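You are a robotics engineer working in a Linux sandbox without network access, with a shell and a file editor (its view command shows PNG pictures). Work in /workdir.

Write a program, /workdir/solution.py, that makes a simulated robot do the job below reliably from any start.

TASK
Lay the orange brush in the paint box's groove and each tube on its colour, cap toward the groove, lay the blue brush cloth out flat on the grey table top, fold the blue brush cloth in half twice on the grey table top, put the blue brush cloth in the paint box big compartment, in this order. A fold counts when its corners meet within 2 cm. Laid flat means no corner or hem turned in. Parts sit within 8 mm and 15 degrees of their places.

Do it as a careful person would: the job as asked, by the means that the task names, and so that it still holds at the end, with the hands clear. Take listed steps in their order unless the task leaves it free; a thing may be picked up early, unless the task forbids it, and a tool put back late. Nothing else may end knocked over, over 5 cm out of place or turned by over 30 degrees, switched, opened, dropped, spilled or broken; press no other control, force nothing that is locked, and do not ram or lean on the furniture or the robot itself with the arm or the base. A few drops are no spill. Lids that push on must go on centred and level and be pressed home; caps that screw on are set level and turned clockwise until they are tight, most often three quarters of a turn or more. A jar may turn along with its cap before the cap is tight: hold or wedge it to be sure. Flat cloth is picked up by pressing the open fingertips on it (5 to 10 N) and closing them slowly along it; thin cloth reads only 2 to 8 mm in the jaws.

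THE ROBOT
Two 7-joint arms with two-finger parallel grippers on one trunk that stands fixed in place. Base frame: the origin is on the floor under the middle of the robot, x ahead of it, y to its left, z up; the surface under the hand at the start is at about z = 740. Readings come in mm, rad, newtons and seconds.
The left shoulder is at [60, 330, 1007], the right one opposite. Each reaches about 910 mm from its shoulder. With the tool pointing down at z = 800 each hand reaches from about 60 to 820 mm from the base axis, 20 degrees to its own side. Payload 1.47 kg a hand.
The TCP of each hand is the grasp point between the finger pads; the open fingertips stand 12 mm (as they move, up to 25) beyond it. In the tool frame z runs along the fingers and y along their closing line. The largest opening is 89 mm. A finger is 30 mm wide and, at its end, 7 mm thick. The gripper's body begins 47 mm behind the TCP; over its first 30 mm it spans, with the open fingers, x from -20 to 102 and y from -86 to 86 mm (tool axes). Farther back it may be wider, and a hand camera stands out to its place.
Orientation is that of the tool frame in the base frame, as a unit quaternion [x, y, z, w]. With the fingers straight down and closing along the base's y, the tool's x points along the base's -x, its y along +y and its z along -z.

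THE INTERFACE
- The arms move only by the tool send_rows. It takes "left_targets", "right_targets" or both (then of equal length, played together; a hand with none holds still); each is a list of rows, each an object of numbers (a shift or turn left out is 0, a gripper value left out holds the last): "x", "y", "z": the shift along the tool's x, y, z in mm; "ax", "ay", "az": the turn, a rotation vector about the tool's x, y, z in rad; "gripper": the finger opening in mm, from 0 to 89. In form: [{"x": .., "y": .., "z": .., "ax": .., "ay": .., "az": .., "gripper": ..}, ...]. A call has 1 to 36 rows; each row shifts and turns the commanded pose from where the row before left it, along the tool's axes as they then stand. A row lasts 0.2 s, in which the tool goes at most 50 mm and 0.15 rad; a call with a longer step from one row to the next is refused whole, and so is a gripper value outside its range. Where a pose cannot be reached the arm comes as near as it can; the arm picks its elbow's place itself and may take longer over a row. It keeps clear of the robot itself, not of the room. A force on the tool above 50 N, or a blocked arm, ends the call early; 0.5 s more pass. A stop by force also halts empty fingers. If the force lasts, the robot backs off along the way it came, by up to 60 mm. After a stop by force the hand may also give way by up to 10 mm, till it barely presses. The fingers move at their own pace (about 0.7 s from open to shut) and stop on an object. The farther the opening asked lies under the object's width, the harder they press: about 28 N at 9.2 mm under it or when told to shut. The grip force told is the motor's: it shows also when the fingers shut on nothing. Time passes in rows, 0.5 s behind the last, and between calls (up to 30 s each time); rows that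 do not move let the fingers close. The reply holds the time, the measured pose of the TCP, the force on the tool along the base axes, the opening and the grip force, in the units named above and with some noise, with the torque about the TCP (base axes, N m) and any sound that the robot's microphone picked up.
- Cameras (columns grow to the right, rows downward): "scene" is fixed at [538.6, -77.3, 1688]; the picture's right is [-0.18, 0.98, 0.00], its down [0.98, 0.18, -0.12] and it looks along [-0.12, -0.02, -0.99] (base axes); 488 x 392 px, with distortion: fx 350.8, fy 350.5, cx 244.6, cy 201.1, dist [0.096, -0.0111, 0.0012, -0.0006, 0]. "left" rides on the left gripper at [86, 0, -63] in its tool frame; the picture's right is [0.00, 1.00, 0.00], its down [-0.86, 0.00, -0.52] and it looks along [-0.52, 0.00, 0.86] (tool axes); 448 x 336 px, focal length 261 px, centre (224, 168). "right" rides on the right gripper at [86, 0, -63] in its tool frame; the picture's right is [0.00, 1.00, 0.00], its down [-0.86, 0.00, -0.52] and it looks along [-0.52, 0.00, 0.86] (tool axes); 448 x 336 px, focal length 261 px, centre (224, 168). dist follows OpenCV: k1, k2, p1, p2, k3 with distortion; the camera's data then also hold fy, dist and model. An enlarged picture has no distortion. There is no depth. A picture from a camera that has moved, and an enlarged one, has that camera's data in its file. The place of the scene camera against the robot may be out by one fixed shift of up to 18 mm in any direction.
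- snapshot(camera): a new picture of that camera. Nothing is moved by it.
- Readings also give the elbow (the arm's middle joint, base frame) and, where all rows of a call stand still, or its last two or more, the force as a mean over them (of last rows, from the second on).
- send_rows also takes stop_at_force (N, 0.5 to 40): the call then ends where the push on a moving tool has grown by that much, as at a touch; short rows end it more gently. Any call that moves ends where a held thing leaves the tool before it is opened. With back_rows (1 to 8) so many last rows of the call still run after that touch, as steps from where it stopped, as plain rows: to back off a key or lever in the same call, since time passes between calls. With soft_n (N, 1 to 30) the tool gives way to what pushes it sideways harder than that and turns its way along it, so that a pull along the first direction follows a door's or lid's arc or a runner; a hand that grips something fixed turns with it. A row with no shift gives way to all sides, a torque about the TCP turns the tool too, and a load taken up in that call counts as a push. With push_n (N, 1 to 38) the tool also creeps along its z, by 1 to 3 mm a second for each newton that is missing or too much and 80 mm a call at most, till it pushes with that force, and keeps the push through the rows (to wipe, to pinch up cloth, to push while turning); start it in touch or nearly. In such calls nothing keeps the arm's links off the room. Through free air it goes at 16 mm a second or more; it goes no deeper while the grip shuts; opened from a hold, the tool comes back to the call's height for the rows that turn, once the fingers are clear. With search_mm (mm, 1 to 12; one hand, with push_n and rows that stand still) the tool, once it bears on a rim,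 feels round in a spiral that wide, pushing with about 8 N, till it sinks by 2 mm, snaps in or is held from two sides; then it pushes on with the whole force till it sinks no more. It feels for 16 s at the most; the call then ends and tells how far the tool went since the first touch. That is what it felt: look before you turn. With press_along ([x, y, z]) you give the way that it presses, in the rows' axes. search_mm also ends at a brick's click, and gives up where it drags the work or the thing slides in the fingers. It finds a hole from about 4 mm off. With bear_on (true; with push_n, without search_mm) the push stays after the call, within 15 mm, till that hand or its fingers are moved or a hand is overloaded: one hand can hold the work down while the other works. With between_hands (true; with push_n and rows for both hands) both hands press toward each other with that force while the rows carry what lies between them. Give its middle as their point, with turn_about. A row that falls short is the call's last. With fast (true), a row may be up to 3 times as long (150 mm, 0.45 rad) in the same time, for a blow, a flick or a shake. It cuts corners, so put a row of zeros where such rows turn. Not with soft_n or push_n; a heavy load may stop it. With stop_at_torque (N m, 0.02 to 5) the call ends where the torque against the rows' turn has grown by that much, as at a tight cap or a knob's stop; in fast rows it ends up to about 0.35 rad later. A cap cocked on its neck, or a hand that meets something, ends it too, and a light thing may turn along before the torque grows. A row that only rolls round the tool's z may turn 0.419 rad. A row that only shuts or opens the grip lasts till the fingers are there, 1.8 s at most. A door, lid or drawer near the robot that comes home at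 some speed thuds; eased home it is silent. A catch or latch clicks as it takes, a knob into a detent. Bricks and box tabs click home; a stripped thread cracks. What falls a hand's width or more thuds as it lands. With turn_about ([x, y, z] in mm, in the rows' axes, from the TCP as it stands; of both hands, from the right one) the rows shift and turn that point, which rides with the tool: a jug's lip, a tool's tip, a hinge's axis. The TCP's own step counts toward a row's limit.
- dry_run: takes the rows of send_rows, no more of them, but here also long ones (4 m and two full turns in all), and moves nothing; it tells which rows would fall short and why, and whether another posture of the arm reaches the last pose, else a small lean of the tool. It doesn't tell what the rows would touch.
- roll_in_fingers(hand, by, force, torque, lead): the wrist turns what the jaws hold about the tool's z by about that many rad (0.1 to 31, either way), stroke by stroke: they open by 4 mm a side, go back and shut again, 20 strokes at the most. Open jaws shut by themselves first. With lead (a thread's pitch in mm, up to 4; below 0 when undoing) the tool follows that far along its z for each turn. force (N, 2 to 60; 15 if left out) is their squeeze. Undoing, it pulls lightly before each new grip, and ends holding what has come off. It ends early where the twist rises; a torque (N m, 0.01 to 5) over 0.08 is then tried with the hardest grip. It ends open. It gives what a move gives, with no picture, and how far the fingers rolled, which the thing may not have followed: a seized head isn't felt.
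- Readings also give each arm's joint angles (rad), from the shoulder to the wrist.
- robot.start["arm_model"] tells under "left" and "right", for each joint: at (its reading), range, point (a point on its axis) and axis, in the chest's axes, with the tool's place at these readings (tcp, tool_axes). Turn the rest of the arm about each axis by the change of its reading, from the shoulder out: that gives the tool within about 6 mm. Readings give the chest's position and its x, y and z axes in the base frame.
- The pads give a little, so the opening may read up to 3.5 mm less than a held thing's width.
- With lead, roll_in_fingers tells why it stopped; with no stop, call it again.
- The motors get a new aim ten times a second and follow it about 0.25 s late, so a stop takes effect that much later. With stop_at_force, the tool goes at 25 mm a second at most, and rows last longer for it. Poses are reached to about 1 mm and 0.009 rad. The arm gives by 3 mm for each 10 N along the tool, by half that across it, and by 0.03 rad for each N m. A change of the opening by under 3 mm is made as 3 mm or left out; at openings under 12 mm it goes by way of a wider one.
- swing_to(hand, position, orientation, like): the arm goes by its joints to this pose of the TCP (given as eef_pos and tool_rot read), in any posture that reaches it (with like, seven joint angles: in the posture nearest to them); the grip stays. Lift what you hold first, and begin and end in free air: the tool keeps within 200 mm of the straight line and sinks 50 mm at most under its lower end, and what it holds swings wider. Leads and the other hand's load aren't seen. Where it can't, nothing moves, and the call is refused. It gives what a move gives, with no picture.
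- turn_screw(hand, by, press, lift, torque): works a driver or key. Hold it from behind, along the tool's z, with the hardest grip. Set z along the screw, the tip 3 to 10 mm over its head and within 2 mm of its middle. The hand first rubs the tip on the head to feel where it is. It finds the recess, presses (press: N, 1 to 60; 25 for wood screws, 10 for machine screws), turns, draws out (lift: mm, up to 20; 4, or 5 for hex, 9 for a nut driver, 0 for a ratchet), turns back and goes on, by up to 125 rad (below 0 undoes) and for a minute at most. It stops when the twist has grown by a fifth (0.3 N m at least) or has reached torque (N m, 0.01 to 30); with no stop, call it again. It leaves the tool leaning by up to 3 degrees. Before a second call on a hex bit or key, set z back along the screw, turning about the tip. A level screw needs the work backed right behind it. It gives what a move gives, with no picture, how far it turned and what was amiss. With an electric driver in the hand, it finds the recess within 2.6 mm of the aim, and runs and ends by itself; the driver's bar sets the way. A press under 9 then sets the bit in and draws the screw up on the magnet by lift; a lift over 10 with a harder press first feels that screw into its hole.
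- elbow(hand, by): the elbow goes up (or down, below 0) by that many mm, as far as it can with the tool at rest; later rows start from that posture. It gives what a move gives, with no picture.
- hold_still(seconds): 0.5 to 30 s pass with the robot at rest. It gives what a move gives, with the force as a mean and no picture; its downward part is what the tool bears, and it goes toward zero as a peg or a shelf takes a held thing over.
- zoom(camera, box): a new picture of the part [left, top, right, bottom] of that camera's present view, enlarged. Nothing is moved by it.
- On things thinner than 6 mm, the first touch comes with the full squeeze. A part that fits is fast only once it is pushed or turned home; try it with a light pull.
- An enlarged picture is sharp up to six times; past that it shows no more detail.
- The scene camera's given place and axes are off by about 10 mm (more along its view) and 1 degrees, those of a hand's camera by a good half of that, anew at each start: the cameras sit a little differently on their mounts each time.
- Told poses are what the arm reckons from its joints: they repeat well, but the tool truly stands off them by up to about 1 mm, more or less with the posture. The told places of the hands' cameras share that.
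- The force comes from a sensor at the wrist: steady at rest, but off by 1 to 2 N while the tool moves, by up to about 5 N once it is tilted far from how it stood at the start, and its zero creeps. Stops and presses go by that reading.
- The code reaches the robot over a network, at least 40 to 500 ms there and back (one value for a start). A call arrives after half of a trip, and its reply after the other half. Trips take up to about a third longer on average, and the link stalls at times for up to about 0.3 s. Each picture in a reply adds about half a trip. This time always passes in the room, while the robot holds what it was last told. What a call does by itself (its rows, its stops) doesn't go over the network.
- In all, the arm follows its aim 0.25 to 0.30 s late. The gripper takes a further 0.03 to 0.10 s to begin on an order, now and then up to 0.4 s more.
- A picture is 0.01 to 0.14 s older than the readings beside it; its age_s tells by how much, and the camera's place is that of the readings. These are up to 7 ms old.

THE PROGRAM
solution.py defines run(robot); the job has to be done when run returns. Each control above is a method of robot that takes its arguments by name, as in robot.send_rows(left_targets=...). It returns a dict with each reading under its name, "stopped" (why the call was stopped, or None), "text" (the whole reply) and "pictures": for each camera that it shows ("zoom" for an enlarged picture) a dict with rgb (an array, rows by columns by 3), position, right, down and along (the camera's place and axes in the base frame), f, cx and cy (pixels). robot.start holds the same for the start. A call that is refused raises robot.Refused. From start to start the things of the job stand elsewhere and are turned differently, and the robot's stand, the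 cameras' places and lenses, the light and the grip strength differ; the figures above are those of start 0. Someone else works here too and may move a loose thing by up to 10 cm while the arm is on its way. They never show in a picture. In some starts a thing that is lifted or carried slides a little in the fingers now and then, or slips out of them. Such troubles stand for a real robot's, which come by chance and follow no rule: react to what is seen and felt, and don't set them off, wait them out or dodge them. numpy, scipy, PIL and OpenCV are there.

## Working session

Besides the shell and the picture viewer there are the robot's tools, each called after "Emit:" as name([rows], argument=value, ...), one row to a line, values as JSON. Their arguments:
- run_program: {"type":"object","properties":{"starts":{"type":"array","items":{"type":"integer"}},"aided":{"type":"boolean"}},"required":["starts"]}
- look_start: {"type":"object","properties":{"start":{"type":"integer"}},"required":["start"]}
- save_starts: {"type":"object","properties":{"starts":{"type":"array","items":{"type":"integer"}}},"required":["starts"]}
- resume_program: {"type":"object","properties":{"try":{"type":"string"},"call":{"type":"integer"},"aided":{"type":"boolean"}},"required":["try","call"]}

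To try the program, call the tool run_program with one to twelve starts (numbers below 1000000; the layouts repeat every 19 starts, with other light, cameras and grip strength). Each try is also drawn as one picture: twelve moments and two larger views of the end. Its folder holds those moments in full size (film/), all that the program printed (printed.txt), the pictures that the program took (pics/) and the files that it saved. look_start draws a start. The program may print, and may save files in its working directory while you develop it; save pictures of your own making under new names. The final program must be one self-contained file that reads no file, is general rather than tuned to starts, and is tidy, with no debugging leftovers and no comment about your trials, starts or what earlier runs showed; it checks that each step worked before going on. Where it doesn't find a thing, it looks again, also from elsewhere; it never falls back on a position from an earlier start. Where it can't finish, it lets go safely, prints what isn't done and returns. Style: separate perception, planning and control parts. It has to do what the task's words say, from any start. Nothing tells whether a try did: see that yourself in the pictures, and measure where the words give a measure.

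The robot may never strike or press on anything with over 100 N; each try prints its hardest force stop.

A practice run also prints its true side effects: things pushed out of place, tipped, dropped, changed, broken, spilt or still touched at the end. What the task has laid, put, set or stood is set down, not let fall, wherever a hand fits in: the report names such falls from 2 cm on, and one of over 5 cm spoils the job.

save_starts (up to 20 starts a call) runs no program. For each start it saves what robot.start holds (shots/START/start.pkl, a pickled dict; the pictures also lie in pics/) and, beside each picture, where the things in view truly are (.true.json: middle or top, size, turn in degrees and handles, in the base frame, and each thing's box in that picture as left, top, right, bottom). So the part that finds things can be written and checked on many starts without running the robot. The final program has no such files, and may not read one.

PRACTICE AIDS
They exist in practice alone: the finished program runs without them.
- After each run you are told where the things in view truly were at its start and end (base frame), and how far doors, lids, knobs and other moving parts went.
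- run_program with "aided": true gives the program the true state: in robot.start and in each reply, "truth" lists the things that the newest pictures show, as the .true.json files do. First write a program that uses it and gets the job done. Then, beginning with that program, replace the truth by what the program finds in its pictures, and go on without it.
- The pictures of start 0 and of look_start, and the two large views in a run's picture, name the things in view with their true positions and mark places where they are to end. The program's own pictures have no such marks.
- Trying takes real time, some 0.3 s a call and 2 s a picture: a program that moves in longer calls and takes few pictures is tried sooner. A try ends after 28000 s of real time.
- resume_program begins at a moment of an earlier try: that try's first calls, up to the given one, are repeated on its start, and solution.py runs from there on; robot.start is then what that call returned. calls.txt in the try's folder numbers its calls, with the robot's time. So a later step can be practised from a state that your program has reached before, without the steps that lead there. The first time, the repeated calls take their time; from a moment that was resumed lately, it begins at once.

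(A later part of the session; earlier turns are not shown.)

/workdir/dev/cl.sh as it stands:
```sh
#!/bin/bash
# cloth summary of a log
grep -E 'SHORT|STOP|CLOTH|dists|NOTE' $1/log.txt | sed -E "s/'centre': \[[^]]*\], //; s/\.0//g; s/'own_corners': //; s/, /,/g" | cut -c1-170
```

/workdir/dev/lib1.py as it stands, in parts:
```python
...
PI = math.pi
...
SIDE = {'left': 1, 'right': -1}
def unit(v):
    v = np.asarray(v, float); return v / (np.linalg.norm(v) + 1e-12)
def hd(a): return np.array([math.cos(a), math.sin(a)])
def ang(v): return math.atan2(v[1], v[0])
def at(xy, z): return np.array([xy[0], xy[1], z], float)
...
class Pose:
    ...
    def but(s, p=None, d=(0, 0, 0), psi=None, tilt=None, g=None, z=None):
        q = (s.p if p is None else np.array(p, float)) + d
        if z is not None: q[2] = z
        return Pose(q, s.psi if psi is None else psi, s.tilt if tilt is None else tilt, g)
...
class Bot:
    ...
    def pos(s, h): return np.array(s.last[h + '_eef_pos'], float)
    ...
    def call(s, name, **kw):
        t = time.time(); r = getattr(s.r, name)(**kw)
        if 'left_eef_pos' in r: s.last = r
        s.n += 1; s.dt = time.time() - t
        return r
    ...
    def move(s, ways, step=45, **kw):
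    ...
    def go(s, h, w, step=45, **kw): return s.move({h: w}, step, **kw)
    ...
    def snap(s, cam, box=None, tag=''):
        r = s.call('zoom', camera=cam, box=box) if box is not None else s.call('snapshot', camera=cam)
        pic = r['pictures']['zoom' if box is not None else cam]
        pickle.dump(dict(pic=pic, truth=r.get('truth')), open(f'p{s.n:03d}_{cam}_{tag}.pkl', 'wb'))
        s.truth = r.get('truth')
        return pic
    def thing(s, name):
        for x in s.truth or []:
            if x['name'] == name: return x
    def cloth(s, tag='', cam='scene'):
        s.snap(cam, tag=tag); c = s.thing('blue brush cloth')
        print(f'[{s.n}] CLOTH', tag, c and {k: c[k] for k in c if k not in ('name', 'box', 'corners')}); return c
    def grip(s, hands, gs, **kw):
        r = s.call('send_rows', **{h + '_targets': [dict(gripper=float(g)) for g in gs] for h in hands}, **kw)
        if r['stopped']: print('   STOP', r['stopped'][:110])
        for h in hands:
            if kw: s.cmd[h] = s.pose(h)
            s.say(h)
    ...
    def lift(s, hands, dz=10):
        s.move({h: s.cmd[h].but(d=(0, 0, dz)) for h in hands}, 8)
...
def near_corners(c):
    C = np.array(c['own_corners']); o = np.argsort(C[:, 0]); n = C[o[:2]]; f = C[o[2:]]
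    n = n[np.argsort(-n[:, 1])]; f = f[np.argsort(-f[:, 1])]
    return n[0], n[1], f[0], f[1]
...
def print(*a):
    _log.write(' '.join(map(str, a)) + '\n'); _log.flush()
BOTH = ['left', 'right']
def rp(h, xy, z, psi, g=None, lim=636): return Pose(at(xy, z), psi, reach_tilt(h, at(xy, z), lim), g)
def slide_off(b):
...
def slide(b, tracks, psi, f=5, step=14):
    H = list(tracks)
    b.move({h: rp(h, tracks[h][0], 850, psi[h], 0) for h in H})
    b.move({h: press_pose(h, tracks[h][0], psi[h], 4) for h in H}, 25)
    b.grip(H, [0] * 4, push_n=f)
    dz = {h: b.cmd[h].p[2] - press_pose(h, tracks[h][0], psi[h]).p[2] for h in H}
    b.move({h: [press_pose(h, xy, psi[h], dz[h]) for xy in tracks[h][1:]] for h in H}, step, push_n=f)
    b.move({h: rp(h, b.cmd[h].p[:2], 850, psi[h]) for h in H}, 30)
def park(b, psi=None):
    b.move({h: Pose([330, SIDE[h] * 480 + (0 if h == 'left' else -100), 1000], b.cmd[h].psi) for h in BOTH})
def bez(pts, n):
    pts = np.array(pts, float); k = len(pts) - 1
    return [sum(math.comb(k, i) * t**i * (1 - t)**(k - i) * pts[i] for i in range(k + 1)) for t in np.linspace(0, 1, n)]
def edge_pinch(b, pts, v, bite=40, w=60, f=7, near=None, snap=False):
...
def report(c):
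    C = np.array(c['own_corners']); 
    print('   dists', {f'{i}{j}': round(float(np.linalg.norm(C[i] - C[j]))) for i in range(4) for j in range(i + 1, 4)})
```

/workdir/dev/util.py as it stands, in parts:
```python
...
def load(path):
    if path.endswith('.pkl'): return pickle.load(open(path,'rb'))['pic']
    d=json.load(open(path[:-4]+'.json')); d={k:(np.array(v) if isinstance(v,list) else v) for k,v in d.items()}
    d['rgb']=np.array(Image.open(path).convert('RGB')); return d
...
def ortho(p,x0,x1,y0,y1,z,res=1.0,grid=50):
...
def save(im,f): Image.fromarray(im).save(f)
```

View /workdir/v/a.png

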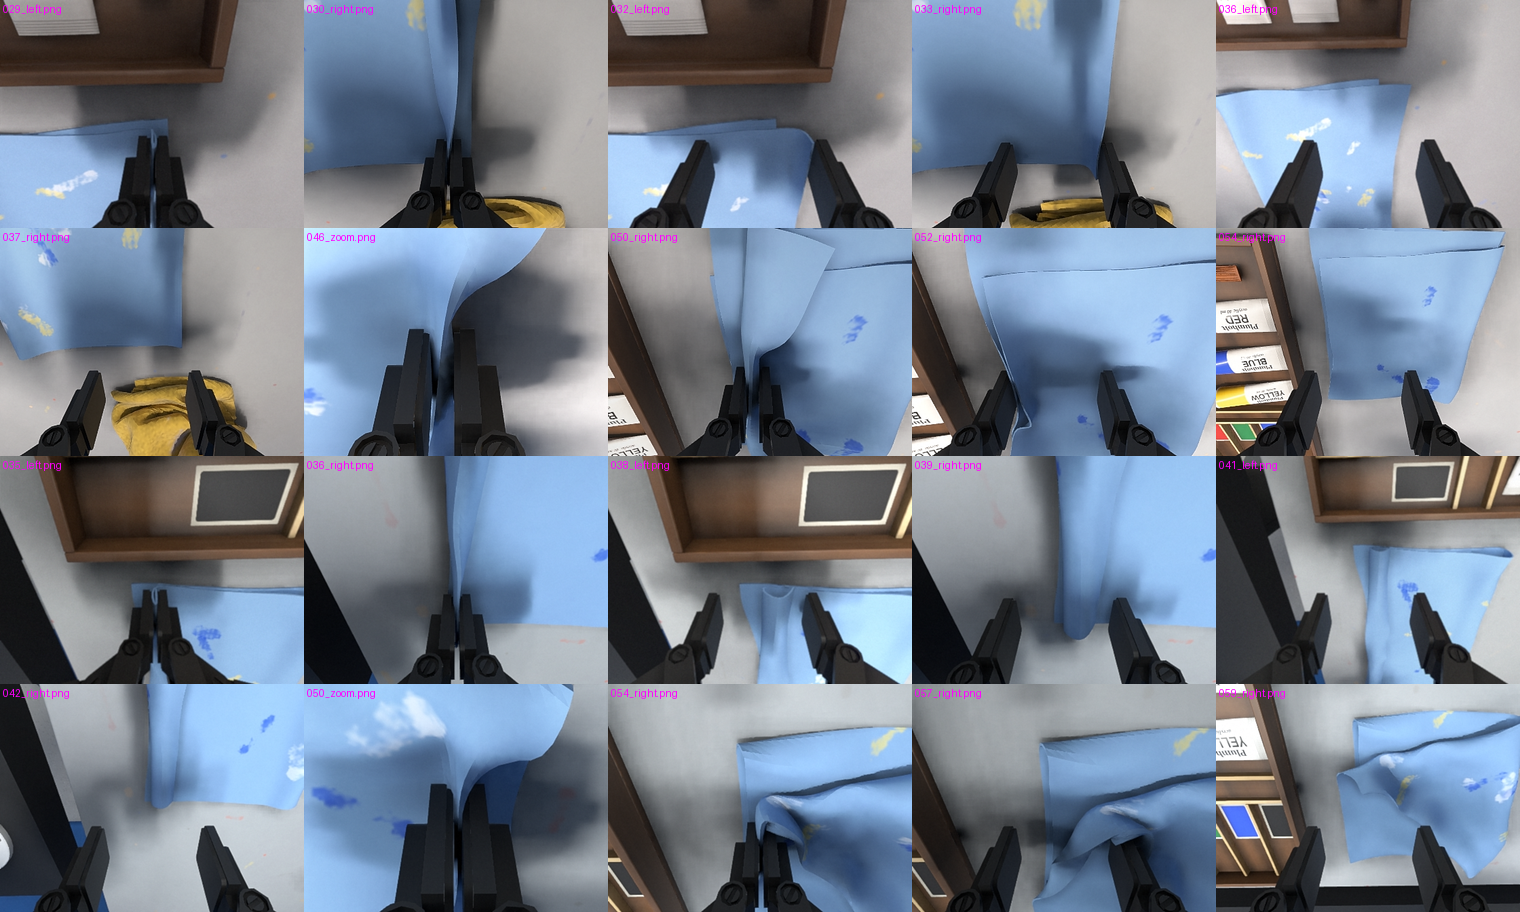

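```bash
cd /workdir; for s in 0 13 8 18; do echo == $s; grep -E ' o=[0-9]\.' runs/007_start$s/log.txt | grep -v 'o=0.0' | awk '{print $1,$3,$(NF-9)}' | tr '\n' ';'; echo; done
cat >> dev/lib1.py <<'EOF'
def fold2(b, H, pick, goal, v, bite, height=110, lean=0.0, w=50, zend=771, sweep=35, step=16, near=None, snap=False):
    """pick: hem points; goal(c) gives the points where they are to land."""
    if not edge_pinch(b, pick, v, bite, w, near=near):
        print('NOTE pinch failed'); return False
    print('NOTE openings', [b.last[h + '_opening'] for h in H])
    def way(ends, us):
        ways = {}
        for h in H:
            ways[h] = []
            for u, k in us:
                xy = S[h] + (ends[h] - v * bite - S[h]) * u; z = zend + k * height
                P = rp(h, xy, z, b.cmd[h].psi, None, 644); P.tilt = P.tilt - v * lean * u
                P.p = at(xy, z - 24.3) - P.R[:, 2] * 24.3 + [0, 0, 7 * math.sin(lean * u)]
                ways[h].append(P)
        return ways
    S = {h: b.cmd[h].p[:2].copy() for h in H}
    b.move(way(goal(b.cloth('held')), ((0.12, 0.42), (0.3, 0.85), (0.5, 1), (0.75, 0.65))), step)
    if snap: [b.snap(h) for h in H]
    b.move(way(goal(b.cloth('mid')), ((0.9, 0.25), (1, 0))), step)
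    b.move({h: [b.cmd[h].but(d=at(v * 3, 0), g=14), b.cmd[h].but(d=at(v * 12, 0), g=30), b.cmd[h].but(d=at(v * 22, 1), g=45), b.cmd[h].but(d=at(v * (22 + sweep * 0.5), 4)), b.cmd[h].but(d=at(v * (22 + sweep), 25)), b.cmd[h].but(d=at(v * (22 + sweep), 90))] for h in H}, 12)
    return True
def own(c): return np.array(c['own_corners'])[:, :2]
def lay_flat(b):
    y0 = b.thing('paint box big compartment')['top'][1]; yc = y0 - 320
    c = slide_off(b); NL, NR, FL, FR = near_corners(c)
    u = unit(NR - NL)[:2]; v = np.array([-u[1], u[0]])
    L, R = NL[:2] + 22 * u + 20 * v, NR[:2] - 22 * u + 20 * v; m = (L + R) / 2; half = np.linalg.norm(L - R) / 2
    mid = bez([m, [m[0], yc - 10], [m[0], yc - 10], [m[0] - 60, yc]], 5) + [np.array([300, yc])]
    a0 = ang(-u); n = len(mid)
    side = [hd(a0 + (PI / 2 - a0) * k / (n - 1)) * (half + (129 - half) * k / (n - 1)) for k in range(n)]
    slide(b, {'left': [p + s for p, s in zip(mid, side)], 'right': [p - s for p, s in zip(mid, side)]}, {'left': 1.5 * PI-0.5, 'right': -0.5 * PI}, step=20)
    return y0, b.cloth('flat')
def first_fold(b, c, bite):
    C = own(c); iNL, iNR, iFL, iFR = [int(np.argmin(np.linalg.norm(C - p[:2], axis=1))) for p in near_corners(c)]
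    u = unit(C[iNR] - C[iNL]); v = unit(C[iFL] + C[iFR] - C[iNL] - C[iNR])
    def goal(c):
        C = own(c); u2 = unit(C[iFR] - C[iFL]); half = np.linalg.norm((b.pos('left') - b.pos('right'))[:2]) / 2; m = (C[iFL] + C[iFR]) / 2
        return {'left': m - u2 * half, 'right': m + u2 * half}
    ok = fold2(b, BOTH, {'left': C[iNL] + 18 * u, 'right': C[iNR] - 18 * u}, goal, v, bite, w=bite + 9, snap=True)
    return ok, [iNL, iFL], [iNR, iFR], v
EOF
cat > dev/e6.py <<'EOF'
def run(robot):
    b = Bot(robot)
    var, bite = {422: ('rot2', 40), 376: ('one', 40), 501: ('lean', 40), 419: ('rot1', 45), 384: ('rot2', 45), 462: ('one', 45), 409: ('lean', 36), 531: ('rot2', 36)}[int(b.pos('left')[0])]
    print('NOTE', var, bite)
    y0, c = lay_flat(b)
    ok, iL, iR, v = first_fold(b, c, bite)
    if not ok: return
    park(b); c = b.cloth('fold1'); report(c); C = own(c)
    L, R = C[iL].mean(0), C[iR].mean(0); u = unit(L - R); v = np.array([u[1], -u[0]]); mid = (L + R) / 2 - v * 88
    if var in ('one', 'lean'):
        ok = fold2(b, ['right'], {'right': R - v * 80}, lambda c: {'right': own(c)[iL].mean(0) - v * 80}, u, bite + 4, height=90, lean=0.6 * (var == 'lean'), w=bite + 14, near={'right': -PI}, zend=774, snap=True)
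    else:
        end = np.array([440, y0 - 270]); a0 = ang(v); T = np.linspace(0, 1, 7)
        cen = [mid + (end - mid) * [t, t**3] for t in T]; A = [a0 + (PI / 2 - a0) * t for t in T]
        if var == 'rot2':
            arm = [hd(a) * 55 + hd(a + PI / 2) * 95 for a in A]
            slide(b, {'left': [p + s for p, s in zip(cen, arm)], 'right': [p - s * [0.9, 0.9] for p, s in zip(cen, arm)]}, {'left': 1.5 * PI - 0.5, 'right': -1.3 * PI})
        else:
            h = 'right'; b.go(h, Pose(at(mid, 850), a0 - PI, g=85)); b.go(h, Pose(at(mid, 760), a0 - PI), 20); b.grip([h], [85] * 4, push_n=6)
            b.go(h, [Pose(at(p, b.cmd[h].p[2]), a - PI) for p, a in zip(cen, A)], 14, push_n=6); b.lift([h], 20); b.go(h, b.cmd[h].but(z=850))
        park(b); c = b.cloth('turned'); report(c); C = own(c)
        L, R = C[iL].mean(0), C[iR].mean(0); u = unit(R - L); v = np.array([-u[1], u[0]])
        ok = fold2(b, BOTH, {'left': L - v * 17, 'right': L - v * 150}, lambda c: {'left': own(c)[iR].mean(0) - v * 17, 'right': own(c)[iR].mean(0) - v * 150}, u, bite + 4, height=90, w=bite + 14, near={'left': 1.5 * PI, 'right': -1.5 * PI}, zend=774, snap=True)
    if not ok: return
    park(b); c = b.cloth('fold2'); report(c)
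EOF
cat dev/lib1.py dev/e6.py > solution.py
```

```text
== 0
[17] l 8.8];[17] r 5.1];[18] l -0.3];[18] r -0.2];[19] l 0.5];[19] r 0.6];[32] r 6.4];[34] r 0.0];[35] r 1.4];
== 13
[23] l 7.8];[23] r 5.2];[24] l -0.2];[24] r 0.1];[25] l 0.4];[25] r 0.3];[38] r 6.8];[40] r -0.2];[41] r 0.1];
== 8
[17] l 7.0];[17] r 6.1];[18] l -0.2];[18] r -0.1];[19] l -0.1];[19] r -0.3];[35] r -0.5];
== 18
[23] r 7.2];[24] r 0.0];
```

Emit:
run_program(starts=[0,13,8,18,3,15,2,4], aided=true)

```text
start 0: the program ran to its end; ended at 121 s after 45 calls; force stops 0; side effects: none; picture: runs/008_start0/film.png
truly, at the start (base frame, mm): white small tube middle [548.0, 146.0, 754.0], turned -90.0 degrees; yellow small tube middle [444.0, 14.0, 754.0], turned 90.0 degrees; red small tube middle [548.0, 15.0, 754.0], turned 90.0 degrees; green small tube middle [444.0, 146.0, 754.0], turned -90.0 degrees; blue small tube middle [496.0, 14.0, 754.0], turned 90.0 degrees; black small tube middle [496.0, 146.0, 754.0], turned -90.0 degrees; blue brush cloth middle [714.0, 22.0, 747.0], its own corners [[559.0, 201.0, 751.0], [513.0, -79.0, 741.0], [867.0, -151.0, 741.0], [907.0, 149.0, 741.0]], 100% lying open; grey table top top [573.0, -370.0, 740.0], turned 90.0 degrees; paint box big compartment top [512.0, 80.0, 746.0], turned -90.0 degrees; canvas key middle [441.0, 319.0, 759.0], turned -180.0 degrees; canvas key middle [389.0, 319.0, 759.0], turned -180.0 degrees; paint box middle [438.0, 80.0, 753.0], turned -90.0 degrees; canvas key middle [493.0, 319.0, 759.0], turned -180.0 degrees; canvas key middle [337.0, 319.0, 759.0], turned -180.0 degrees; key rest middle [415.0, 355.0, 748.0], turned -90.0 degrees; canvas key middle [441.0, 399.0, 759.0],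 turned -180.0 degrees
truly, at the end (base frame, mm): white small tube middle [548.0, 146.0, 754.0], turned -90.0 degrees; yellow small tube middle [444.0, 14.0, 754.0], turned 90.0 degrees; red small tube middle [548.0, 15.0, 754.0], turned 90.0 degrees; green small tube middle [444.0, 146.0, 754.0], turned -90.0 degrees; blue small tube middle [496.0, 14.0, 754.0], turned 90.0 degrees; black small tube middle [496.0, 146.0, 754.0], turned -90.0 degrees; orange brush middle [589.0, 81.0, 752.0], turned -90.0 degrees; blue brush cloth middle [496.0, -194.0, 750.0], its own corners [[506.0, -119.0, 746.0], [520.0, -98.0, 744.0], [583.0, -110.0, 741.0], [535.0, -123.0, 752.0]], 26% lying open; grey table top top [573.0, -370.0, 740.0], turned 90.0 degrees; paint box big compartment top [512.0, 80.0, 746.0], turned -90.0 degrees; canvas key middle [337.0, 399.0, 759.0], turned -180.0 degrees; canvas key middle [389.0, 399.0, 759.0], turned -180.0 degrees; canvas key middle [441.0, 399.0, 759.0], turned -180.0 degrees; canvas key middle [337.0, 319.0, 759.0], turned -180.0 degrees; canvas key middle [389.0, 319.0, 759.0], turned -180.0 degrees; key rest middle [415.0, 355.0, 748.0], turned -90.0 degrees

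start 13: the program ran to its end; ended at 88 s after 37 calls; force stops 0; side effects: none; picture: runs/008_start13/film.png
truly, at the start (base frame, mm): white small tube middle [548.0, 246.0, 754.0], turned -90.0 degrees; yellow small tube middle [444.0, 114.0, 754.0], turned 90.0 degrees; red small tube middle [548.0, 114.0, 754.0], turned 90.0 degrees; green small tube middle [444.0, 246.0, 754.0], turned -90.0 degrees; blue small tube middle [496.0, 114.0, 754.0], turned 90.0 degrees; black small tube middle [496.0, 246.0, 754.0], turned -90.0 degrees; blue brush cloth middle [715.0, 198.0, 747.0], its own corners [[534.0, 343.0, 739.0], [535.0, 58.0, 749.0], [889.0, 47.0, 741.0], [892.0, 349.0, 741.0]], 100% lying open; grey table top top [573.0, -270.0, 740.0], turned 90.0 degrees; paint box big compartment top [512.0, 180.0, 746.0], turned -90.0 degrees; paint box middle [438.0, 180.0, 753.0], turned -90.0 degrees; canvas key middle [389.0, 419.0, 759.0], turned -180.0 degrees; canvas key middle [337.0, 419.0, 759.0], turned -180.0 degrees; canvas key middle [441.0, 419.0, 759.0], turned -180.0 degrees; canvas key middle [493.0, 419.0, 759.0], turned -180.0 degrees; key rest middle [415.0, 455.0, 748.0], turned -90.0 degrees; canvas key middle [389.0, 499.0, 759.0], turned 180.0 degrees
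truly, at the end (base frame, mm): white small tube middle [548.0, 246.0, 754.0], turned -90.0 degrees; yellow small tube middle [444.0, 114.0, 754.0], turned 90.0 degrees; red small tube middle [548.0, 114.0, 754.0], turned 90.0 degrees; green small tube middle [444.0, 246.0, 754.0], turned -90.0 degrees; blue small tube middle [496.0, 114.0, 754.0], turned 90.0 degrees; black small tube middle [496.0, 246.0, 754.0], turned -90.0 degrees; orange brush middle [589.0, 180.0, 752.0], turned -90.0 degrees; blue brush cloth middle [537.0, -81.0, 746.0], its own corners [[622.0, -6.0, 742.0], [615.0, -8.0, 744.0], [620.0, -16.0, 753.0], [619.0, -4.0, 741.0]], 26% lying open; grey table top top [573.0, -270.0, 740.0], turned 90.0 degrees; paint box big compartment top [512.0, 180.0, 746.0], turned -90.0 degrees; canvas key middle [337.0, 499.0, 759.0], turned 180.0 degrees; canvas key middle [337.0, 419.0, 759.0], turned -180.0 degrees; canvas key middle [389.0, 499.0, 759.0], turned 180.0 degrees; canvas key middle [389.0, 419.0, 759.0], turned -180.0 degrees; folded t-shirt middle [385.0, -693.0, 771.0], turned -89.0 degrees; canvas key middle [441.0, 499.0, 759.0], turned 180.0 degrees

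start 8: the program ran to its end; ended at 89 s after 37 calls; force stops 0; side effects: none; picture: runs/008_start8/film.png
truly, at the start (base frame, mm): white small tube middle [548.0, 296.0, 754.0], turned -90.0 degrees; yellow small tube middle [444.0, 164.0, 754.0], turned 90.0 degrees; red small tube middle [548.0, 165.0, 754.0], turned 90.0 degrees; green small tube middle [444.0, 296.0, 754.0], turned -90.0 degrees; blue small tube middle [496.0, 164.0, 754.0], turned 90.0 degrees; black small tube middle [496.0, 296.0, 754.0], turned -90.0 degrees; orange brush middle [589.0, 231.0, 752.0], turned -90.0 degrees; blue brush cloth middle [721.0, 164.0, 746.0], its own corners [[532.0, 304.0, 771.0], [544.0, 17.0, 741.0], [907.0, 26.0, 741.0], [884.0, 328.0, 741.0]], 100% lying open; grey table top top [573.0, -220.0, 740.0], turned 90.0 degrees; paint box big compartment top [512.0, 230.0, 746.0], turned -90.0 degrees; canvas key middle [493.0, 469.0, 759.0], turned -180.0 degrees; canvas key middle [441.0, 469.0, 759.0], turned -180.0 degrees; canvas key middle [389.0, 469.0, 759.0], turned -180.0 degrees; canvas key middle [493.0, 549.0, 759.0], turned -180.0 degrees; key rest middle [415.0, 505.0, 748.0], turned -90.0 degrees; canvas key middle [441.0, 549.0, 759.0], turned -180.0 degrees
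truly, at the end (base frame, mm): white small tube middle [548.0, 296.0, 754.0], turned -90.0 degrees; yellow small tube middle [444.0, 164.0, 754.0], turned 90.0 degrees; red small tube middle [548.0, 165.0, 754.0], turned 90.0 degrees; green small tube middle [444.0, 296.0, 754.0], turned -90.0 degrees; blue small tube middle [496.0, 164.0, 754.0], turned 90.0 degrees; black small tube middle [496.0, 296.0, 754.0], turned -90.0 degrees; orange brush middle [589.0, 231.0, 752.0], turned -90.0 degrees; blue brush cloth middle [535.0, 10.0, 746.0], its own corners [[621.0, 81.0, 742.0], [617.0, 78.0, 744.0], [621.0, 72.0, 749.0], [618.0, 87.0, 741.0]], 27% lying open; grey table top top [573.0, -220.0, 740.0], turned 90.0 degrees; paint box big compartment top [512.0, 230.0, 746.0], turned -90.0 degrees; canvas key middle [337.0, 469.0, 759.0], turned -180.0 degrees; folded t-shirt middle [385.0, -643.0, 771.0], turned -89.0 degrees; canvas key middle [389.0, 469.0, 759.0], turned -180.0 degrees; canvas key middle [337.0, 549.0, 759.0], turned -180.0 degrees; canvas key middle [389.0, 549.0, 759.0], turned -180.0 degrees; canvas key middle [441.0, 469.0, 759.0], turned -180.0 degrees

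start 18: the program ran to its end; ended at 117 s after 46 calls; force stops 0; side effects: none; picture: runs/008_start18/film.png
truly, at the start (base frame, mm): white small tube middle [548.0, 196.0, 754.0], turned -90.0 degrees; yellow small tube middle [444.0, 64.0, 754.0], turned 90.0 degrees; red small tube middle [548.0, 65.0, 754.0], turned 90.0 degrees; green small tube middle [444.0, 196.0, 754.0], turned -90.0 degrees; blue small tube middle [496.0, 64.0, 754.0], turned 90.0 degrees; black small tube middle [496.0, 196.0, 754.0], turned -90.0 degrees; blue brush cloth middle [724.0, 151.0, 747.0], its own corners [[533.0, 292.0, 759.0], [552.0, 1.0, 768.0], [908.0, 12.0, 741.0], [888.0, 314.0, 741.0]], 100% lying open; grey table top top [573.0, -320.0, 740.0], turned 90.0 degrees; paint box big compartment top [512.0, 130.0, 746.0], turned -90.0 degrees; paint box middle [438.0, 130.0, 753.0], turned -90.0 degrees; canvas key middle [441.0, 369.0, 759.0], turned -180.0 degrees; canvas key middle [389.0, 369.0, 759.0], turned -180.0 degrees; canvas key middle [493.0, 369.0, 759.0], turned -180.0 degrees; canvas key middle [337.0, 369.0, 759.0], turned -180.0 degrees; key rest middle [415.0, 405.0, 748.0], turned -90.0 degrees; canvas key middle [441.0, 449.0, 759.0], turned -180.0 degrees
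truly, at the end (base frame, mm): white small tube middle [548.0, 196.0, 754.0], turned -90.0 degrees; yellow small tube middle [444.0, 64.0, 754.0], turned 90.0 degrees; red small tube middle [548.0, 65.0, 754.0], turned 90.0 degrees; green small tube middle [444.0, 196.0, 754.0], turned -90.0 degrees; blue small tube middle [496.0, 64.0, 754.0], turned 90.0 degrees; black small tube middle [496.0, 196.0, 754.0], turned -90.0 degrees; orange brush middle [589.0, 131.0, 752.0], turned -90.0 degrees; blue brush cloth middle [517.0, -143.0, 746.0], its own corners [[598.0, -65.0, 751.0], [577.0, -62.0, 743.0], [581.0, -53.0, 741.0], [571.0, -68.0, 756.0]], 27% lying open; grey table top top [573.0, -320.0, 740.0], turned 90.0 degrees; paint box big compartment top [512.0, 130.0, 746.0], turned -90.0 degrees; canvas key middle [337.0, 449.0, 759.0], turned -180.0 degrees; canvas key middle [389.0, 449.0, 759.0], turned -180.0 degrees; canvas key middle [337.0, 369.0, 759.0], turned -180.0 degrees; canvas key middle [441.0, 449.0, 759.0], turned -180.0 degrees; canvas key middle [389.0, 369.0, 759.0], turned -180.0 degrees; key rest middle [415.0, 405.0, 748.0], turned -90.0 degrees

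start 3: the program ran to its end; ended at 112 s after 45 calls; force stops 0; side effects: none; picture: runs/008_start3/film.png
truly, at the start (base frame, mm): white small tube middle [548.0, 296.0, 754.0], turned -90.0 degrees; yellow small tube middle [444.0, 164.0, 754.0], turned 90.0 degrees; red small tube middle [548.0, 164.0, 754.0], turned 90.0 degrees; green small tube middle [444.0, 296.0, 754.0], turned -90.0 degrees; blue small tube middle [496.0, 164.0, 754.0], turned 90.0 degrees; black small tube middle [496.0, 296.0, 754.0], turned -90.0 degrees; orange brush middle [589.0, 230.0, 752.0], turned -90.0 degrees; blue brush cloth middle [763.0, 214.0, 745.0], its own corners [[576.0, 348.0, 747.0], [597.0, 60.0, 741.0], [928.0, 82.0, 741.0], [923.0, 381.0, 741.0]], 99% lying open; grey table top top [573.0, -220.0, 740.0], turned 90.0 degrees; paint box big compartment top [512.0, 230.0, 746.0], turned -90.0 degrees; paint box middle [438.0, 230.0, 753.0], turned -90.0 degrees; canvas key middle [389.0, 469.0, 759.0], turned -180.0 degrees; canvas key middle [337.0, 469.0, 759.0], turned -180.0 degrees; canvas key middle [441.0, 469.0, 759.0], turned -180.0 degrees; canvas key middle [493.0, 469.0, 759.0], turned -180.0 degrees; key rest middle [415.0, 505.0, 748.0], turned -90.0 degrees
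truly, at the end (base frame, mm): white small tube middle [548.0, 296.0, 754.0], turned -90.0 degrees; yellow small tube middle [444.0, 164.0, 754.0], turned 90.0 degrees; red small tube middle [548.0, 164.0, 754.0], turned 90.0 degrees; green small tube middle [444.0, 296.0, 754.0], turned -90.0 degrees; blue small tube middle [496.0, 164.0, 754.0], turned 90.0 degrees; black small tube middle [496.0, 296.0, 754.0], turned -90.0 degrees; orange brush middle [589.0, 230.0, 752.0], turned -90.0 degrees; blue brush cloth middle [502.0, -60.0, 747.0], its own corners [[585.0, 7.0, 745.0], [569.0, 11.0, 751.0], [595.0, 15.0, 741.0], [578.0, 0.0, 765.0]], 27% lying open; grey table top top [573.0, -220.0, 740.0], turned 90.0 degrees; paint box big compartment top [512.0, 230.0, 746.0], turned -90.0 degrees; folded t-shirt middle [385.0, -643.0, 771.0], turned -89.0 degrees; canvas key middle [337.0, 469.0, 759.0], turned -180.0 degrees; canvas key middle [389.0, 469.0, 759.0], turned -180.0 degrees; canvas key middle [337.0, 549.0, 759.0], turned 180.0 degrees; canvas key middle [389.0, 549.0, 759.0], turned 180.0 degrees; folded t-shirt middle [393.0, -638.0, 750.0], turned -91.0 degrees

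start 15: the program ran to its end; ended at 89 s after 37 calls; force stops 0; side effects: none; picture: runs/008_start15/film.png
truly, at the start (base frame, mm): white small tube middle [548.0, 246.0, 754.0], turned -90.0 degrees; yellow small tube middle [444.0, 114.0, 754.0], turned 90.0 degrees; red small tube middle [548.0, 114.0, 754.0], turned 90.0 degrees; green small tube middle [444.0, 246.0, 754.0], turned -90.0 degrees; blue small tube middle [496.0, 114.0, 754.0], turned 90.0 degrees; black small tube middle [496.0, 246.0, 754.0], turned -90.0 degrees; orange brush middle [589.0, 180.0, 752.0], turned -90.0 degrees; blue brush cloth middle [751.0, 107.0, 744.0], its own corners [[572.0, 260.0, 750.0], [567.0, -32.0, 741.0], [931.0, -40.0, 741.0], [923.0, 263.0, 741.0]], 100% lying open; grey table top top [572.0, -270.0, 740.0], turned 90.0 degrees; paint box big compartment top [512.0, 180.0, 746.0], turned -90.0 degrees; paint box middle [438.0, 180.0, 753.0], turned -90.0 degrees; canvas key middle [441.0, 419.0, 759.0], turned -180.0 degrees; canvas key middle [493.0, 419.0, 759.0], turned -180.0 degrees; canvas key middle [389.0, 419.0, 759.0], turned -180.0 degrees; key rest middle [415.0, 455.0, 748.0], turned -90.0 degrees; canvas key middle [441.0, 499.0, 759.0], turned 180.0 degrees
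truly, at the end (base frame, mm): white small tube middle [548.0, 246.0, 754.0], turned -90.0 degrees; yellow small tube middle [444.0, 114.0, 754.0], turned 90.0 degrees; red small tube middle [548.0, 114.0, 754.0], turned 90.0 degrees; green small tube middle [444.0, 246.0, 754.0], turned -90.0 degrees; blue small tube middle [496.0, 114.0, 754.0], turned 90.0 degrees; black small tube middle [496.0, 246.0, 754.0], turned -90.0 degrees; orange brush middle [589.0, 180.0, 752.0], turned -90.0 degrees; blue brush cloth middle [541.0, -118.0, 747.0], its own corners [[618.0, -24.0, 744.0], [594.0, -82.0, 765.0], [656.0, -239.0, 741.0], [619.0, -20.0, 741.0]], 36% lying open; grey table top top [572.0, -270.0, 740.0], turned 90.0 degrees; paint box big compartment top [512.0, 180.0, 746.0], turned -90.0 degrees; canvas key middle [337.0, 499.0, 759.0], turned 180.0 degrees; canvas key middle [337.0, 419.0, 759.0], turned -180.0 degrees; canvas key middle [389.0, 499.0, 759.0], turned 180.0 degrees; canvas key middle [389.0, 419.0, 759.0], turned -180.0 degrees; folded t-shirt middle [385.0, -693.0, 771.0], turned -89.0 degrees; canvas key middle [441.0, 499.0, 759.0], turned 180.0 degrees

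start 2: the program ran to its end; ended at 99 s after 37 calls; force stops 0; side effects: none; picture: runs/008_start2/film.png
truly, at the start (base frame, mm): white small tube middle [548.0, 246.0, 754.0], turned -90.0 degrees; yellow small tube middle [444.0, 114.0, 754.0], turned 90.0 degrees; red small tube middle [548.0, 114.0, 754.0], turned 90.0 degrees; green small tube middle [444.0, 246.0, 754.0], turned -90.0 degrees; blue small tube middle [496.0, 114.0, 754.0], turned 90.0 degrees; black small tube middle [496.0, 246.0, 754.0], turned -90.0 degrees; orange brush middle [589.0, 180.0, 752.0], turned -90.0 degrees; blue brush cloth middle [725.0, 129.0, 746.0], its own corners [[531.0, 264.0, 764.0], [553.0, -23.0, 741.0], [915.0, -2.0, 741.0], [882.0, 299.0, 741.0]], 100% lying open; grey table top top [573.0, -270.0, 740.0], turned 90.0 degrees; paint box big compartment top [512.0, 180.0, 746.0], turned -90.0 degrees; canvas key middle [389.0, 419.0, 759.0], turned -180.0 degrees; canvas key middle [441.0, 419.0, 759.0], turned -180.0 degrees; canvas key middle [337.0, 419.0, 759.0], turned -180.0 degrees; canvas key middle [493.0, 419.0, 759.0], turned -180.0 degrees; key rest middle [415.0, 455.0, 748.0], turned -90.0 degrees; canvas key middle [389.0, 499.0, 759.0], turned 180.0 degrees
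truly, at the end (base frame, mm): white small tube middle [548.0, 246.0, 754.0], turned -90.0 degrees; yellow small tube middle [444.0, 114.0, 754.0], turned 90.0 degrees; red small tube middle [548.0, 114.0, 754.0], turned 90.0 degrees; green small tube middle [444.0, 246.0, 754.0], turned -90.0 degrees; blue small tube middle [496.0, 114.0, 754.0], turned 90.0 degrees; black small tube middle [496.0, 246.0, 754.0], turned -90.0 degrees; orange brush middle [589.0, 180.0, 752.0], turned -90.0 degrees; blue brush cloth middle [535.0, -41.0, 746.0], its own corners [[621.0, 31.0, 743.0], [612.0, 34.0, 743.0], [617.0, 24.0, 751.0], [620.0, 34.0, 741.0]], 27% lying open; grey table top top [573.0, -270.0, 740.0], turned 90.0 degrees; paint box big compartment top [512.0, 180.0, 746.0], turned -90.0 degrees; canvas key middle [337.0, 499.0, 759.0], turned 180.0 degrees; canvas key middle [337.0, 419.0, 759.0], turned -180.0 degrees; canvas key middle [389.0, 499.0, 759.0], turned 180.0 degrees; canvas key middle [389.0, 419.0, 759.0], turned -180.0 degrees; folded t-shirt middle [385.0, -693.0, 771.0], turned -89.0 degrees; canvas key middle [441.0, 499.0, 759.0], turned 180.0 degrees

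start 4: the program ran to its end; ended at 115 s after 45 calls; force stops 0; side effects: none; picture: runs/008_start4/film.png
truly, at the start (base frame, mm): white small tube middle [548.0, 246.0, 754.0], turned -90.0 degrees; yellow small tube middle [444.0, 114.0, 754.0], turned 90.0 degrees; red small tube middle [548.0, 115.0, 754.0], turned 90.0 degrees; green small tube middle [444.0, 246.0, 754.0], turned -90.0 degrees; blue small tube middle [496.0, 114.0, 754.0], turned 90.0 degrees; black small tube middle [496.0, 246.0, 754.0], turned -90.0 degrees; blue brush cloth middle [736.0, 174.0, 746.0], its own corners [[571.0, 346.0, 761.0], [543.0, 53.0, 766.0], [896.0, 6.0, 741.0], [926.0, 307.0, 741.0]], 100% lying open; grey table top top [573.0, -270.0, 740.0], turned 90.0 degrees; paint box big compartment top [512.0, 180.0, 746.0], turned -90.0 degrees; canvas key middle [493.0, 419.0, 759.0], turned -180.0 degrees; canvas key middle [441.0, 419.0, 759.0], turned -180.0 degrees; paint box middle [438.0, 180.0, 753.0], turned -90.0 degrees; canvas key middle [493.0, 499.0, 759.0], turned -180.0 degrees; key rest middle [415.0, 455.0, 748.0], turned -90.0 degrees; canvas key middle [441.0, 499.0, 759.0], turned -180.0 degrees; canvas key middle [337.0, 419.0, 759.0], turned -180.0 degrees
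truly, at the end (base frame, mm): white small tube middle [548.0, 246.0, 754.0], turned -90.0 degrees; yellow small tube middle [444.0, 114.0, 754.0], turned 90.0 degrees; red small tube middle [548.0, 115.0, 754.0], turned 90.0 degrees; green small tube middle [444.0, 246.0, 754.0], turned -90.0 degrees; blue small tube middle [496.0, 114.0, 754.0], turned 90.0 degrees; black small tube middle [496.0, 246.0, 754.0], turned -90.0 degrees; orange brush middle [589.0, 181.0, 752.0], turned -90.0 degrees; blue brush cloth middle [504.0, -107.0, 749.0], its own corners [[584.0, -46.0, 789.0], [562.0, -23.0, 754.0], [614.0, -26.0, 741.0], [372.0, -109.0, 741.0]], 34% lying open; grey table top top [573.0, -270.0, 740.0], turned 90.0 degrees; paint box big compartment top [512.0, 180.0, 746.0], turned -90.0 degrees; canvas key middle [337.0, 419.0, 759.0], turned -180.0 degrees; canvas key middle [389.0, 419.0, 759.0], turned -180.0 degrees; folded t-shirt middle [385.0, -693.0, 771.0], turned -89.0 degrees; key rest middle [415.0, 455.0, 748.0], turned -90.0 degrees; canvas key middle [441.0, 419.0, 759.0], turned -180.0 degrees; folded t-shirt middle [394.0, -688.0, 750.0], turned -91.0 degrees
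```

```bash
cd /workdir; for s in 0 13 8 18 3 15 2 4; do echo == $s; dev/cl.sh runs/008_start$s | grep -vE 'slid|flat|dists|held' | sed -E "s/\{'top_z': [0-9]+,//; s/,'lies_open.*//"; done; cat > dev/clv.py <<'EOF'
import sys,glob,re; sys.path.insert(0,'dev')
from util import *
ims=[]
pat=sys.argv[1]; cols=int(sys.argv[2])
for d in sys.argv[3:]:
    for f in sorted(glob.glob(d+'/p*_scene_*.pkl')):
        if not re.search(pat,f): continue
        D=pickle.load(open(f,'rb')); c=[t for t in D['truth'] if t['name']=='blue brush cloth'][0]['centre']
        im=ortho(D['pic'],c[0]-190,c[0]+190,c[1]-190,c[1]+190,741,1.6,0); cv2.putText(im,d.split('start')[-1]+' '+f.split('/')[-1][:-4].replace('scene_',''),(3,12),0,0.4,(255,255,0)); ims.append(im)
while len(ims)%cols: ims.append(ims[0]*0)
save(np.vstack([np.hstack(ims[i:i+cols]) for i in range(0,len(ims),cols)]),'v/a.png')
EOF
python3 dev/clv.py 'fold|turned' 6 runs/008_start{0,18,3,4,13,8,15,2}
```

```text
== 0
NOTE rot2 40
NOTE openings [2.4,2.8]
[21] CLOTH mid [[507,-91,818],[511,-392,817],[622,-395,741],[618,-91,741]]
   SHORT ['left hand out of reach,approached as far as the arm can: row 11 (row 11: the arm is stretched; short by 11 mm and 0 rad)']
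[25] CLOTH fold1 [[619,-95,743],[613,-388,758],[622,-394,741],[619,-91,741]]
[32] CLOTH turned [[293,-89,741],[550,-121,758],[609,-136,741],[330,-76,741]]
NOTE openings [3.2,2.4]
[41] CLOTH mid [[457,-119,790],[527,-105,757],[585,-121,741],[464,-112,810]]
[45] CLOTH fold2 [[506,-119,746],[520,-98,744],[583,-110,741],[535,-123,752]]
== 13
NOTE one 40
NOTE openings [2.4,2.4]
[21] CLOTH mid [[507,9,820],[508,-292,817],[619,-294,741],[617,9,741]]
[25] CLOTH fold1 [[620,6,742],[615,-289,752],[619,-294,741],[618,9,741]]
NOTE openings [8.4]
[33] CLOTH mid [[621,-11,742],[592,-123,837],[597,-145,790],[619,-8,741]]
[37] CLOTH fold2 [[622,-6,742],[615,-8,744],[620,-16,753],[619,-4,741]]
== 8
NOTE lean 40
NOTE openings [2.4,2.4]
[21] CLOTH mid [[506,59,818],[511,-239,820],[623,-241,741],[617,63,741]]
[25] CLOTH fold1 [[615,55,754],[614,-235,756],[624,-241,741],[617,63,741]]
NOTE openings [7.7]
[33] CLOTH mid [[618,37,753],[588,-49,837],[606,-95,815],[619,44,741]]
   SHORT ['right hand out of reach,approached as far as the arm can: row 11 (row 11: the arm is stretched; short by 11 mm and 0 rad)']
[37] CLOTH fold2 [[621,81,742],[617,78,744],[621,72,749],[618,87,741]]
== 18
NOTE rot1 45
NOTE openings [2.4,2.4]
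[21] CLOTH mid [[504,-42,817],[506,-342,817],[622,-344,741],[619,-40,741]]
[25] CLOTH fold1 [[612,-46,753],[610,-340,755],[623,-343,741],[616,-40,741]]
[33] CLOTH turned [[304,-46,751],[594,-70,754],[599,-58,741],[299,-41,741]]
NOTE openings [6.8,3.3]
[42] CLOTH mid [[474,-57,811],[573,-66,753],[578,-54,741],[472,-61,802]]
[46] CLOTH fold2 [[598,-65,751],[577,-62,743],[581,-53,741],[571,-68,756]]
== 3
NOTE rot2 45
NOTE openings [2.7,2.3]
[21] CLOTH mid [[505,62,817],[508,-239,816],[623,-240,741],[619,62,741]]
[25] CLOTH fold1 [[605,58,759],[613,-234,752],[623,-240,741],[619,62,741]]
[32] CLOTH turned [[334,74,755],[579,3,752],[604,7,741],[331,80,741]]
NOTE openings [4.6,3]
[41] CLOTH mid [[488,25,837],[573,10,752],[597,15,741],[491,33,812]]
[45] CLOTH fold2 [[585,7,745],[569,11,751],[595,15,741],[578,0,765]]
== 15
NOTE one 45
NOTE openings [2.4,2.4]
[21] CLOTH mid [[506,2,817],[491,-278,808],[612,-304,741],[619,-1,741]]
[25] CLOTH fold1 [[609,-5,756],[593,-288,767],[613,-304,741],[618,0,741]]
NOTE openings [11.6]
[33] CLOTH mid [[616,-26,743],[573,-160,784],[612,-307,764],[619,-21,741]]
[37] CLOTH fold2 [[618,-24,744],[594,-82,765],[656,-239,741],[619,-20,741]]
== 2
NOTE lean 36
NOTE openings [2.5,2.5]
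[21] CLOTH mid [[511,2,813],[508,-294,818],[618,-299,741],[619,4,741]]
[25] CLOTH fold1 [[605,0,759],[613,-292,754],[620,-299,741],[621,4,741]]
NOTE openings [7.6]
[33] CLOTH mid [[609,-17,758],[595,-106,838],[609,-140,801],[620,-13,741]]
[37] CLOTH fold2 [[621,31,743],[612,34,743],[617,24,751],[620,34,741]]
== 4
NOTE rot2 36
NOTE openings [2,2.4]
[21] CLOTH mid [[506,12,809],[509,-285,814],[618,-292,741],[614,11,741]]
[25] CLOTH fold1 [[618,9,743],[613,-282,755],[622,-291,741],[621,10,741]]
[32] CLOTH turned [[322,20,748],[574,-38,756],[615,-40,741],[330,26,741]]
NOTE openings [2.8,2]
[41] CLOTH mid [[496,-19,810],[562,-31,755],[614,-39,741],[342,-55,741]]
[45] CLOTH fold2 [[584,-46,789],[562,-23,754],[614,-26,741],[372,-109,741]]
```

View /workdir/v/a.png

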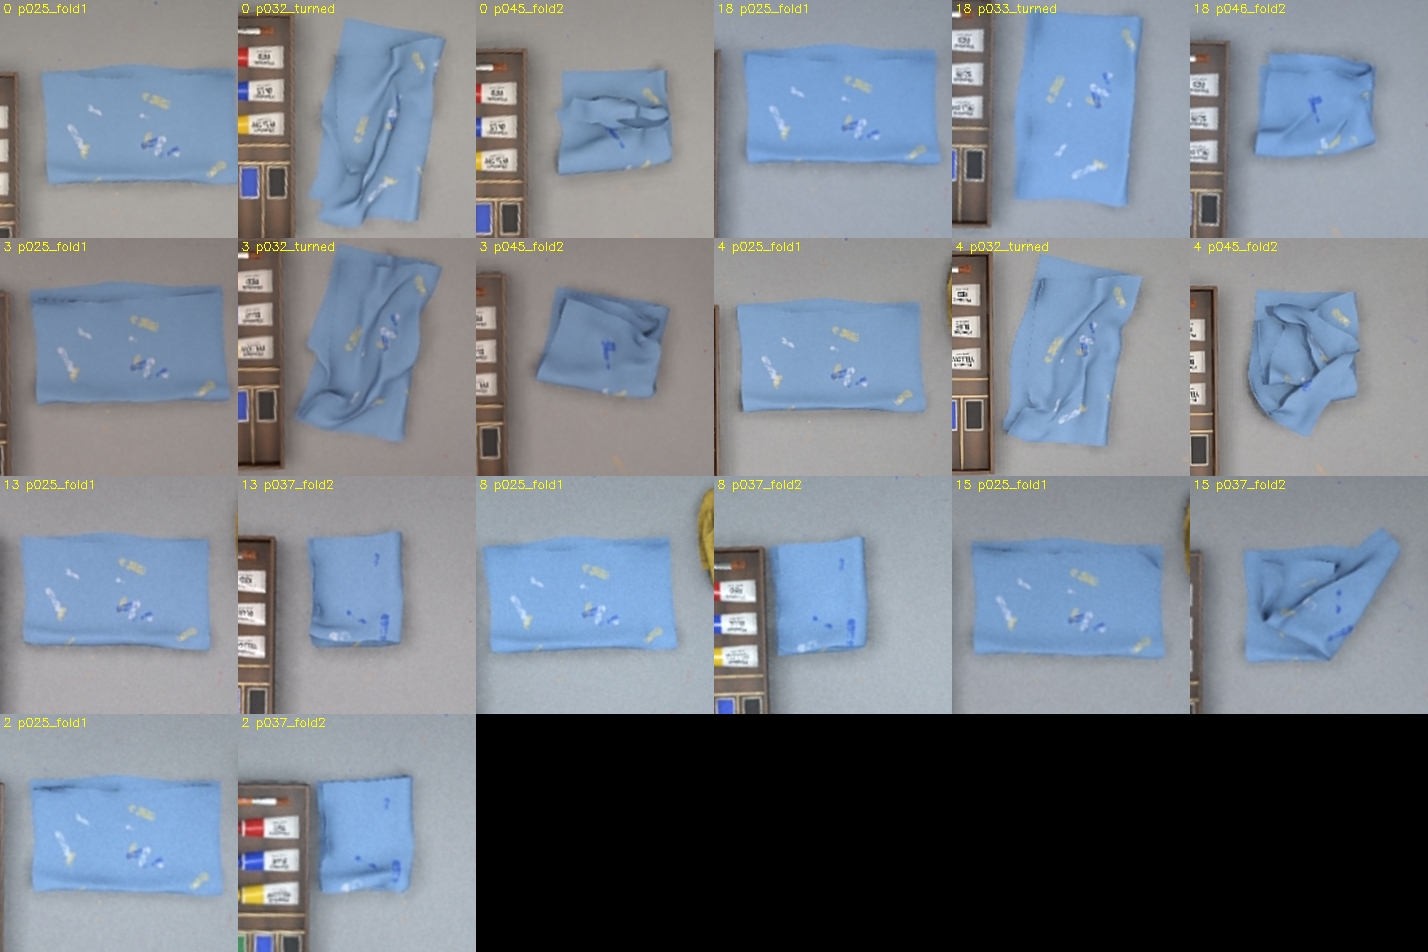

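```bash
cd /workdir; sed -n 16,24p runs/008_start3/calls.txt | tr '\n' ';'; cat > dev/e7.py <<'EOF'
def run(robot):
    b = Bot(robot); v = np.array([1., 0]); Z = [132, 130, 372, 310]
    c = b.cloth('mid'); C = own(c); bite = 45
    half = np.linalg.norm((b.pos('left') - b.pos('right'))[:2]) / 2; m = (C[2] + C[3]) / 2 - v * bite
    b.move({h: Pose(at(m + [0, SIDE[h] * half], 771), b.cmd[h].psi) for h in BOTH}, 16)
    b.snap('left', Z)
    for d, g in ((at(v * 3, 0), 14), (at(v * 9, 0), 30), (at(v * 10, 1), 45), (at(v * 17, 3), None), (at(v * 17, 0), None), (at(v * 15, 0), None), (at(v * -40, 30), None)):
        b.move({h: b.cmd[h].but(d=d, g=g) for h in BOTH}, 12)
        b.snap('left', Z); c = b.thing('blue brush cloth'); print('NOTE', c['own_corners'], b.pos('left'))
    b.call('hold_still', seconds=5); b.cloth('later', 'left')
EOF
cat dev/lib1.py dev/e7.py > solution.py
```

```text
16 48.5 s send_rows;17 48.8 s snapshot;18 53.4 s send_rows;19 53.6 s snapshot;20 54.0 s snapshot;21 54.4 s snapshot;22 56.8 s send_rows;23 60.4 s send_rows;24 64.6 s send_rows;
```

Emit:
resume_program(try="008_start3", call=21, aided=true)

```text
start 3: the program ran to its end; ended at 77 s after 19 calls; force stops 0; side effects: none; picture: runs/009_start3/film.png
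truly, at the start (base frame, mm): white small tube middle [548.0, 296.0, 754.0], turned -90.0 degrees; yellow small tube middle [444.0, 164.0, 754.0], turned 90.0 degrees; red small tube middle [548.0, 164.0, 754.0], turned 90.0 degrees; green small tube middle [444.0, 296.0, 754.0], turned -90.0 degrees; blue small tube middle [496.0, 164.0, 754.0], turned 90.0 degrees; black small tube middle [496.0, 296.0, 754.0], turned -90.0 degrees; orange brush middle [589.0, 230.0, 752.0], turned -90.0 degrees; blue brush cloth middle [763.0, 214.0, 745.0], its own corners [[576.0, 348.0, 747.0], [597.0, 60.0, 741.0], [928.0, 82.0, 741.0], [923.0, 381.0, 741.0]], 99% lying open; grey table top top [573.0, -220.0, 740.0], turned 90.0 degrees; paint box big compartment top [512.0, 230.0, 746.0], turned -90.0 degrees; paint box middle [438.0, 230.0, 753.0], turned -90.0 degrees; canvas key middle [389.0, 469.0, 759.0], turned -180.0 degrees; canvas key middle [337.0, 469.0, 759.0], turned -180.0 degrees; canvas key middle [441.0, 469.0, 759.0], turned -180.0 degrees; canvas key middle [493.0, 469.0, 759.0], turned -180.0 degrees; key rest middle [415.0, 505.0, 748.0], turned -90.0 degrees
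truly, at the end (base frame, mm): white small tube middle [548.0, 296.0, 754.0], turned -90.0 degrees; yellow small tube middle [444.0, 164.0, 754.0], turned 90.0 degrees; red small tube middle [548.0, 164.0, 754.0], turned 90.0 degrees; green small tube middle [444.0, 296.0, 754.0], turned -90.0 degrees; blue small tube middle [496.0, 164.0, 754.0], turned 90.0 degrees; black small tube middle [496.0, 296.0, 754.0], turned -90.0 degrees; orange brush middle [589.0, 230.0, 752.0], turned -90.0 degrees; blue brush cloth middle [532.0, -93.0, 743.0], its own corners [[613.0, 58.0, 752.0], [611.0, -235.0, 752.0], [623.0, -240.0, 741.0], [619.0, 62.0, 741.0]], 53% lying open; grey table top top [573.0, -220.0, 740.0], turned 90.0 degrees; paint box big compartment top [512.0, 230.0, 746.0], turned -90.0 degrees; yellow t-shirt middle [644.0, -380.0, 775.0], its own corners (two of the hem, then the upper outer ends) [[563.0, -376.0, 742.0], [639.0, -357.0, 741.0], [660.0, -478.0, 741.0], [583.0, -307.0, 743.0]], the middle of its top edge [735.0, -433.0, 742.0], 17% lying open; paint box middle [438.0, 230.0, 753.0], turned -90.0 degrees; canvas key middle [493.0, 469.0, 759.0], turned -180.0 degrees
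```

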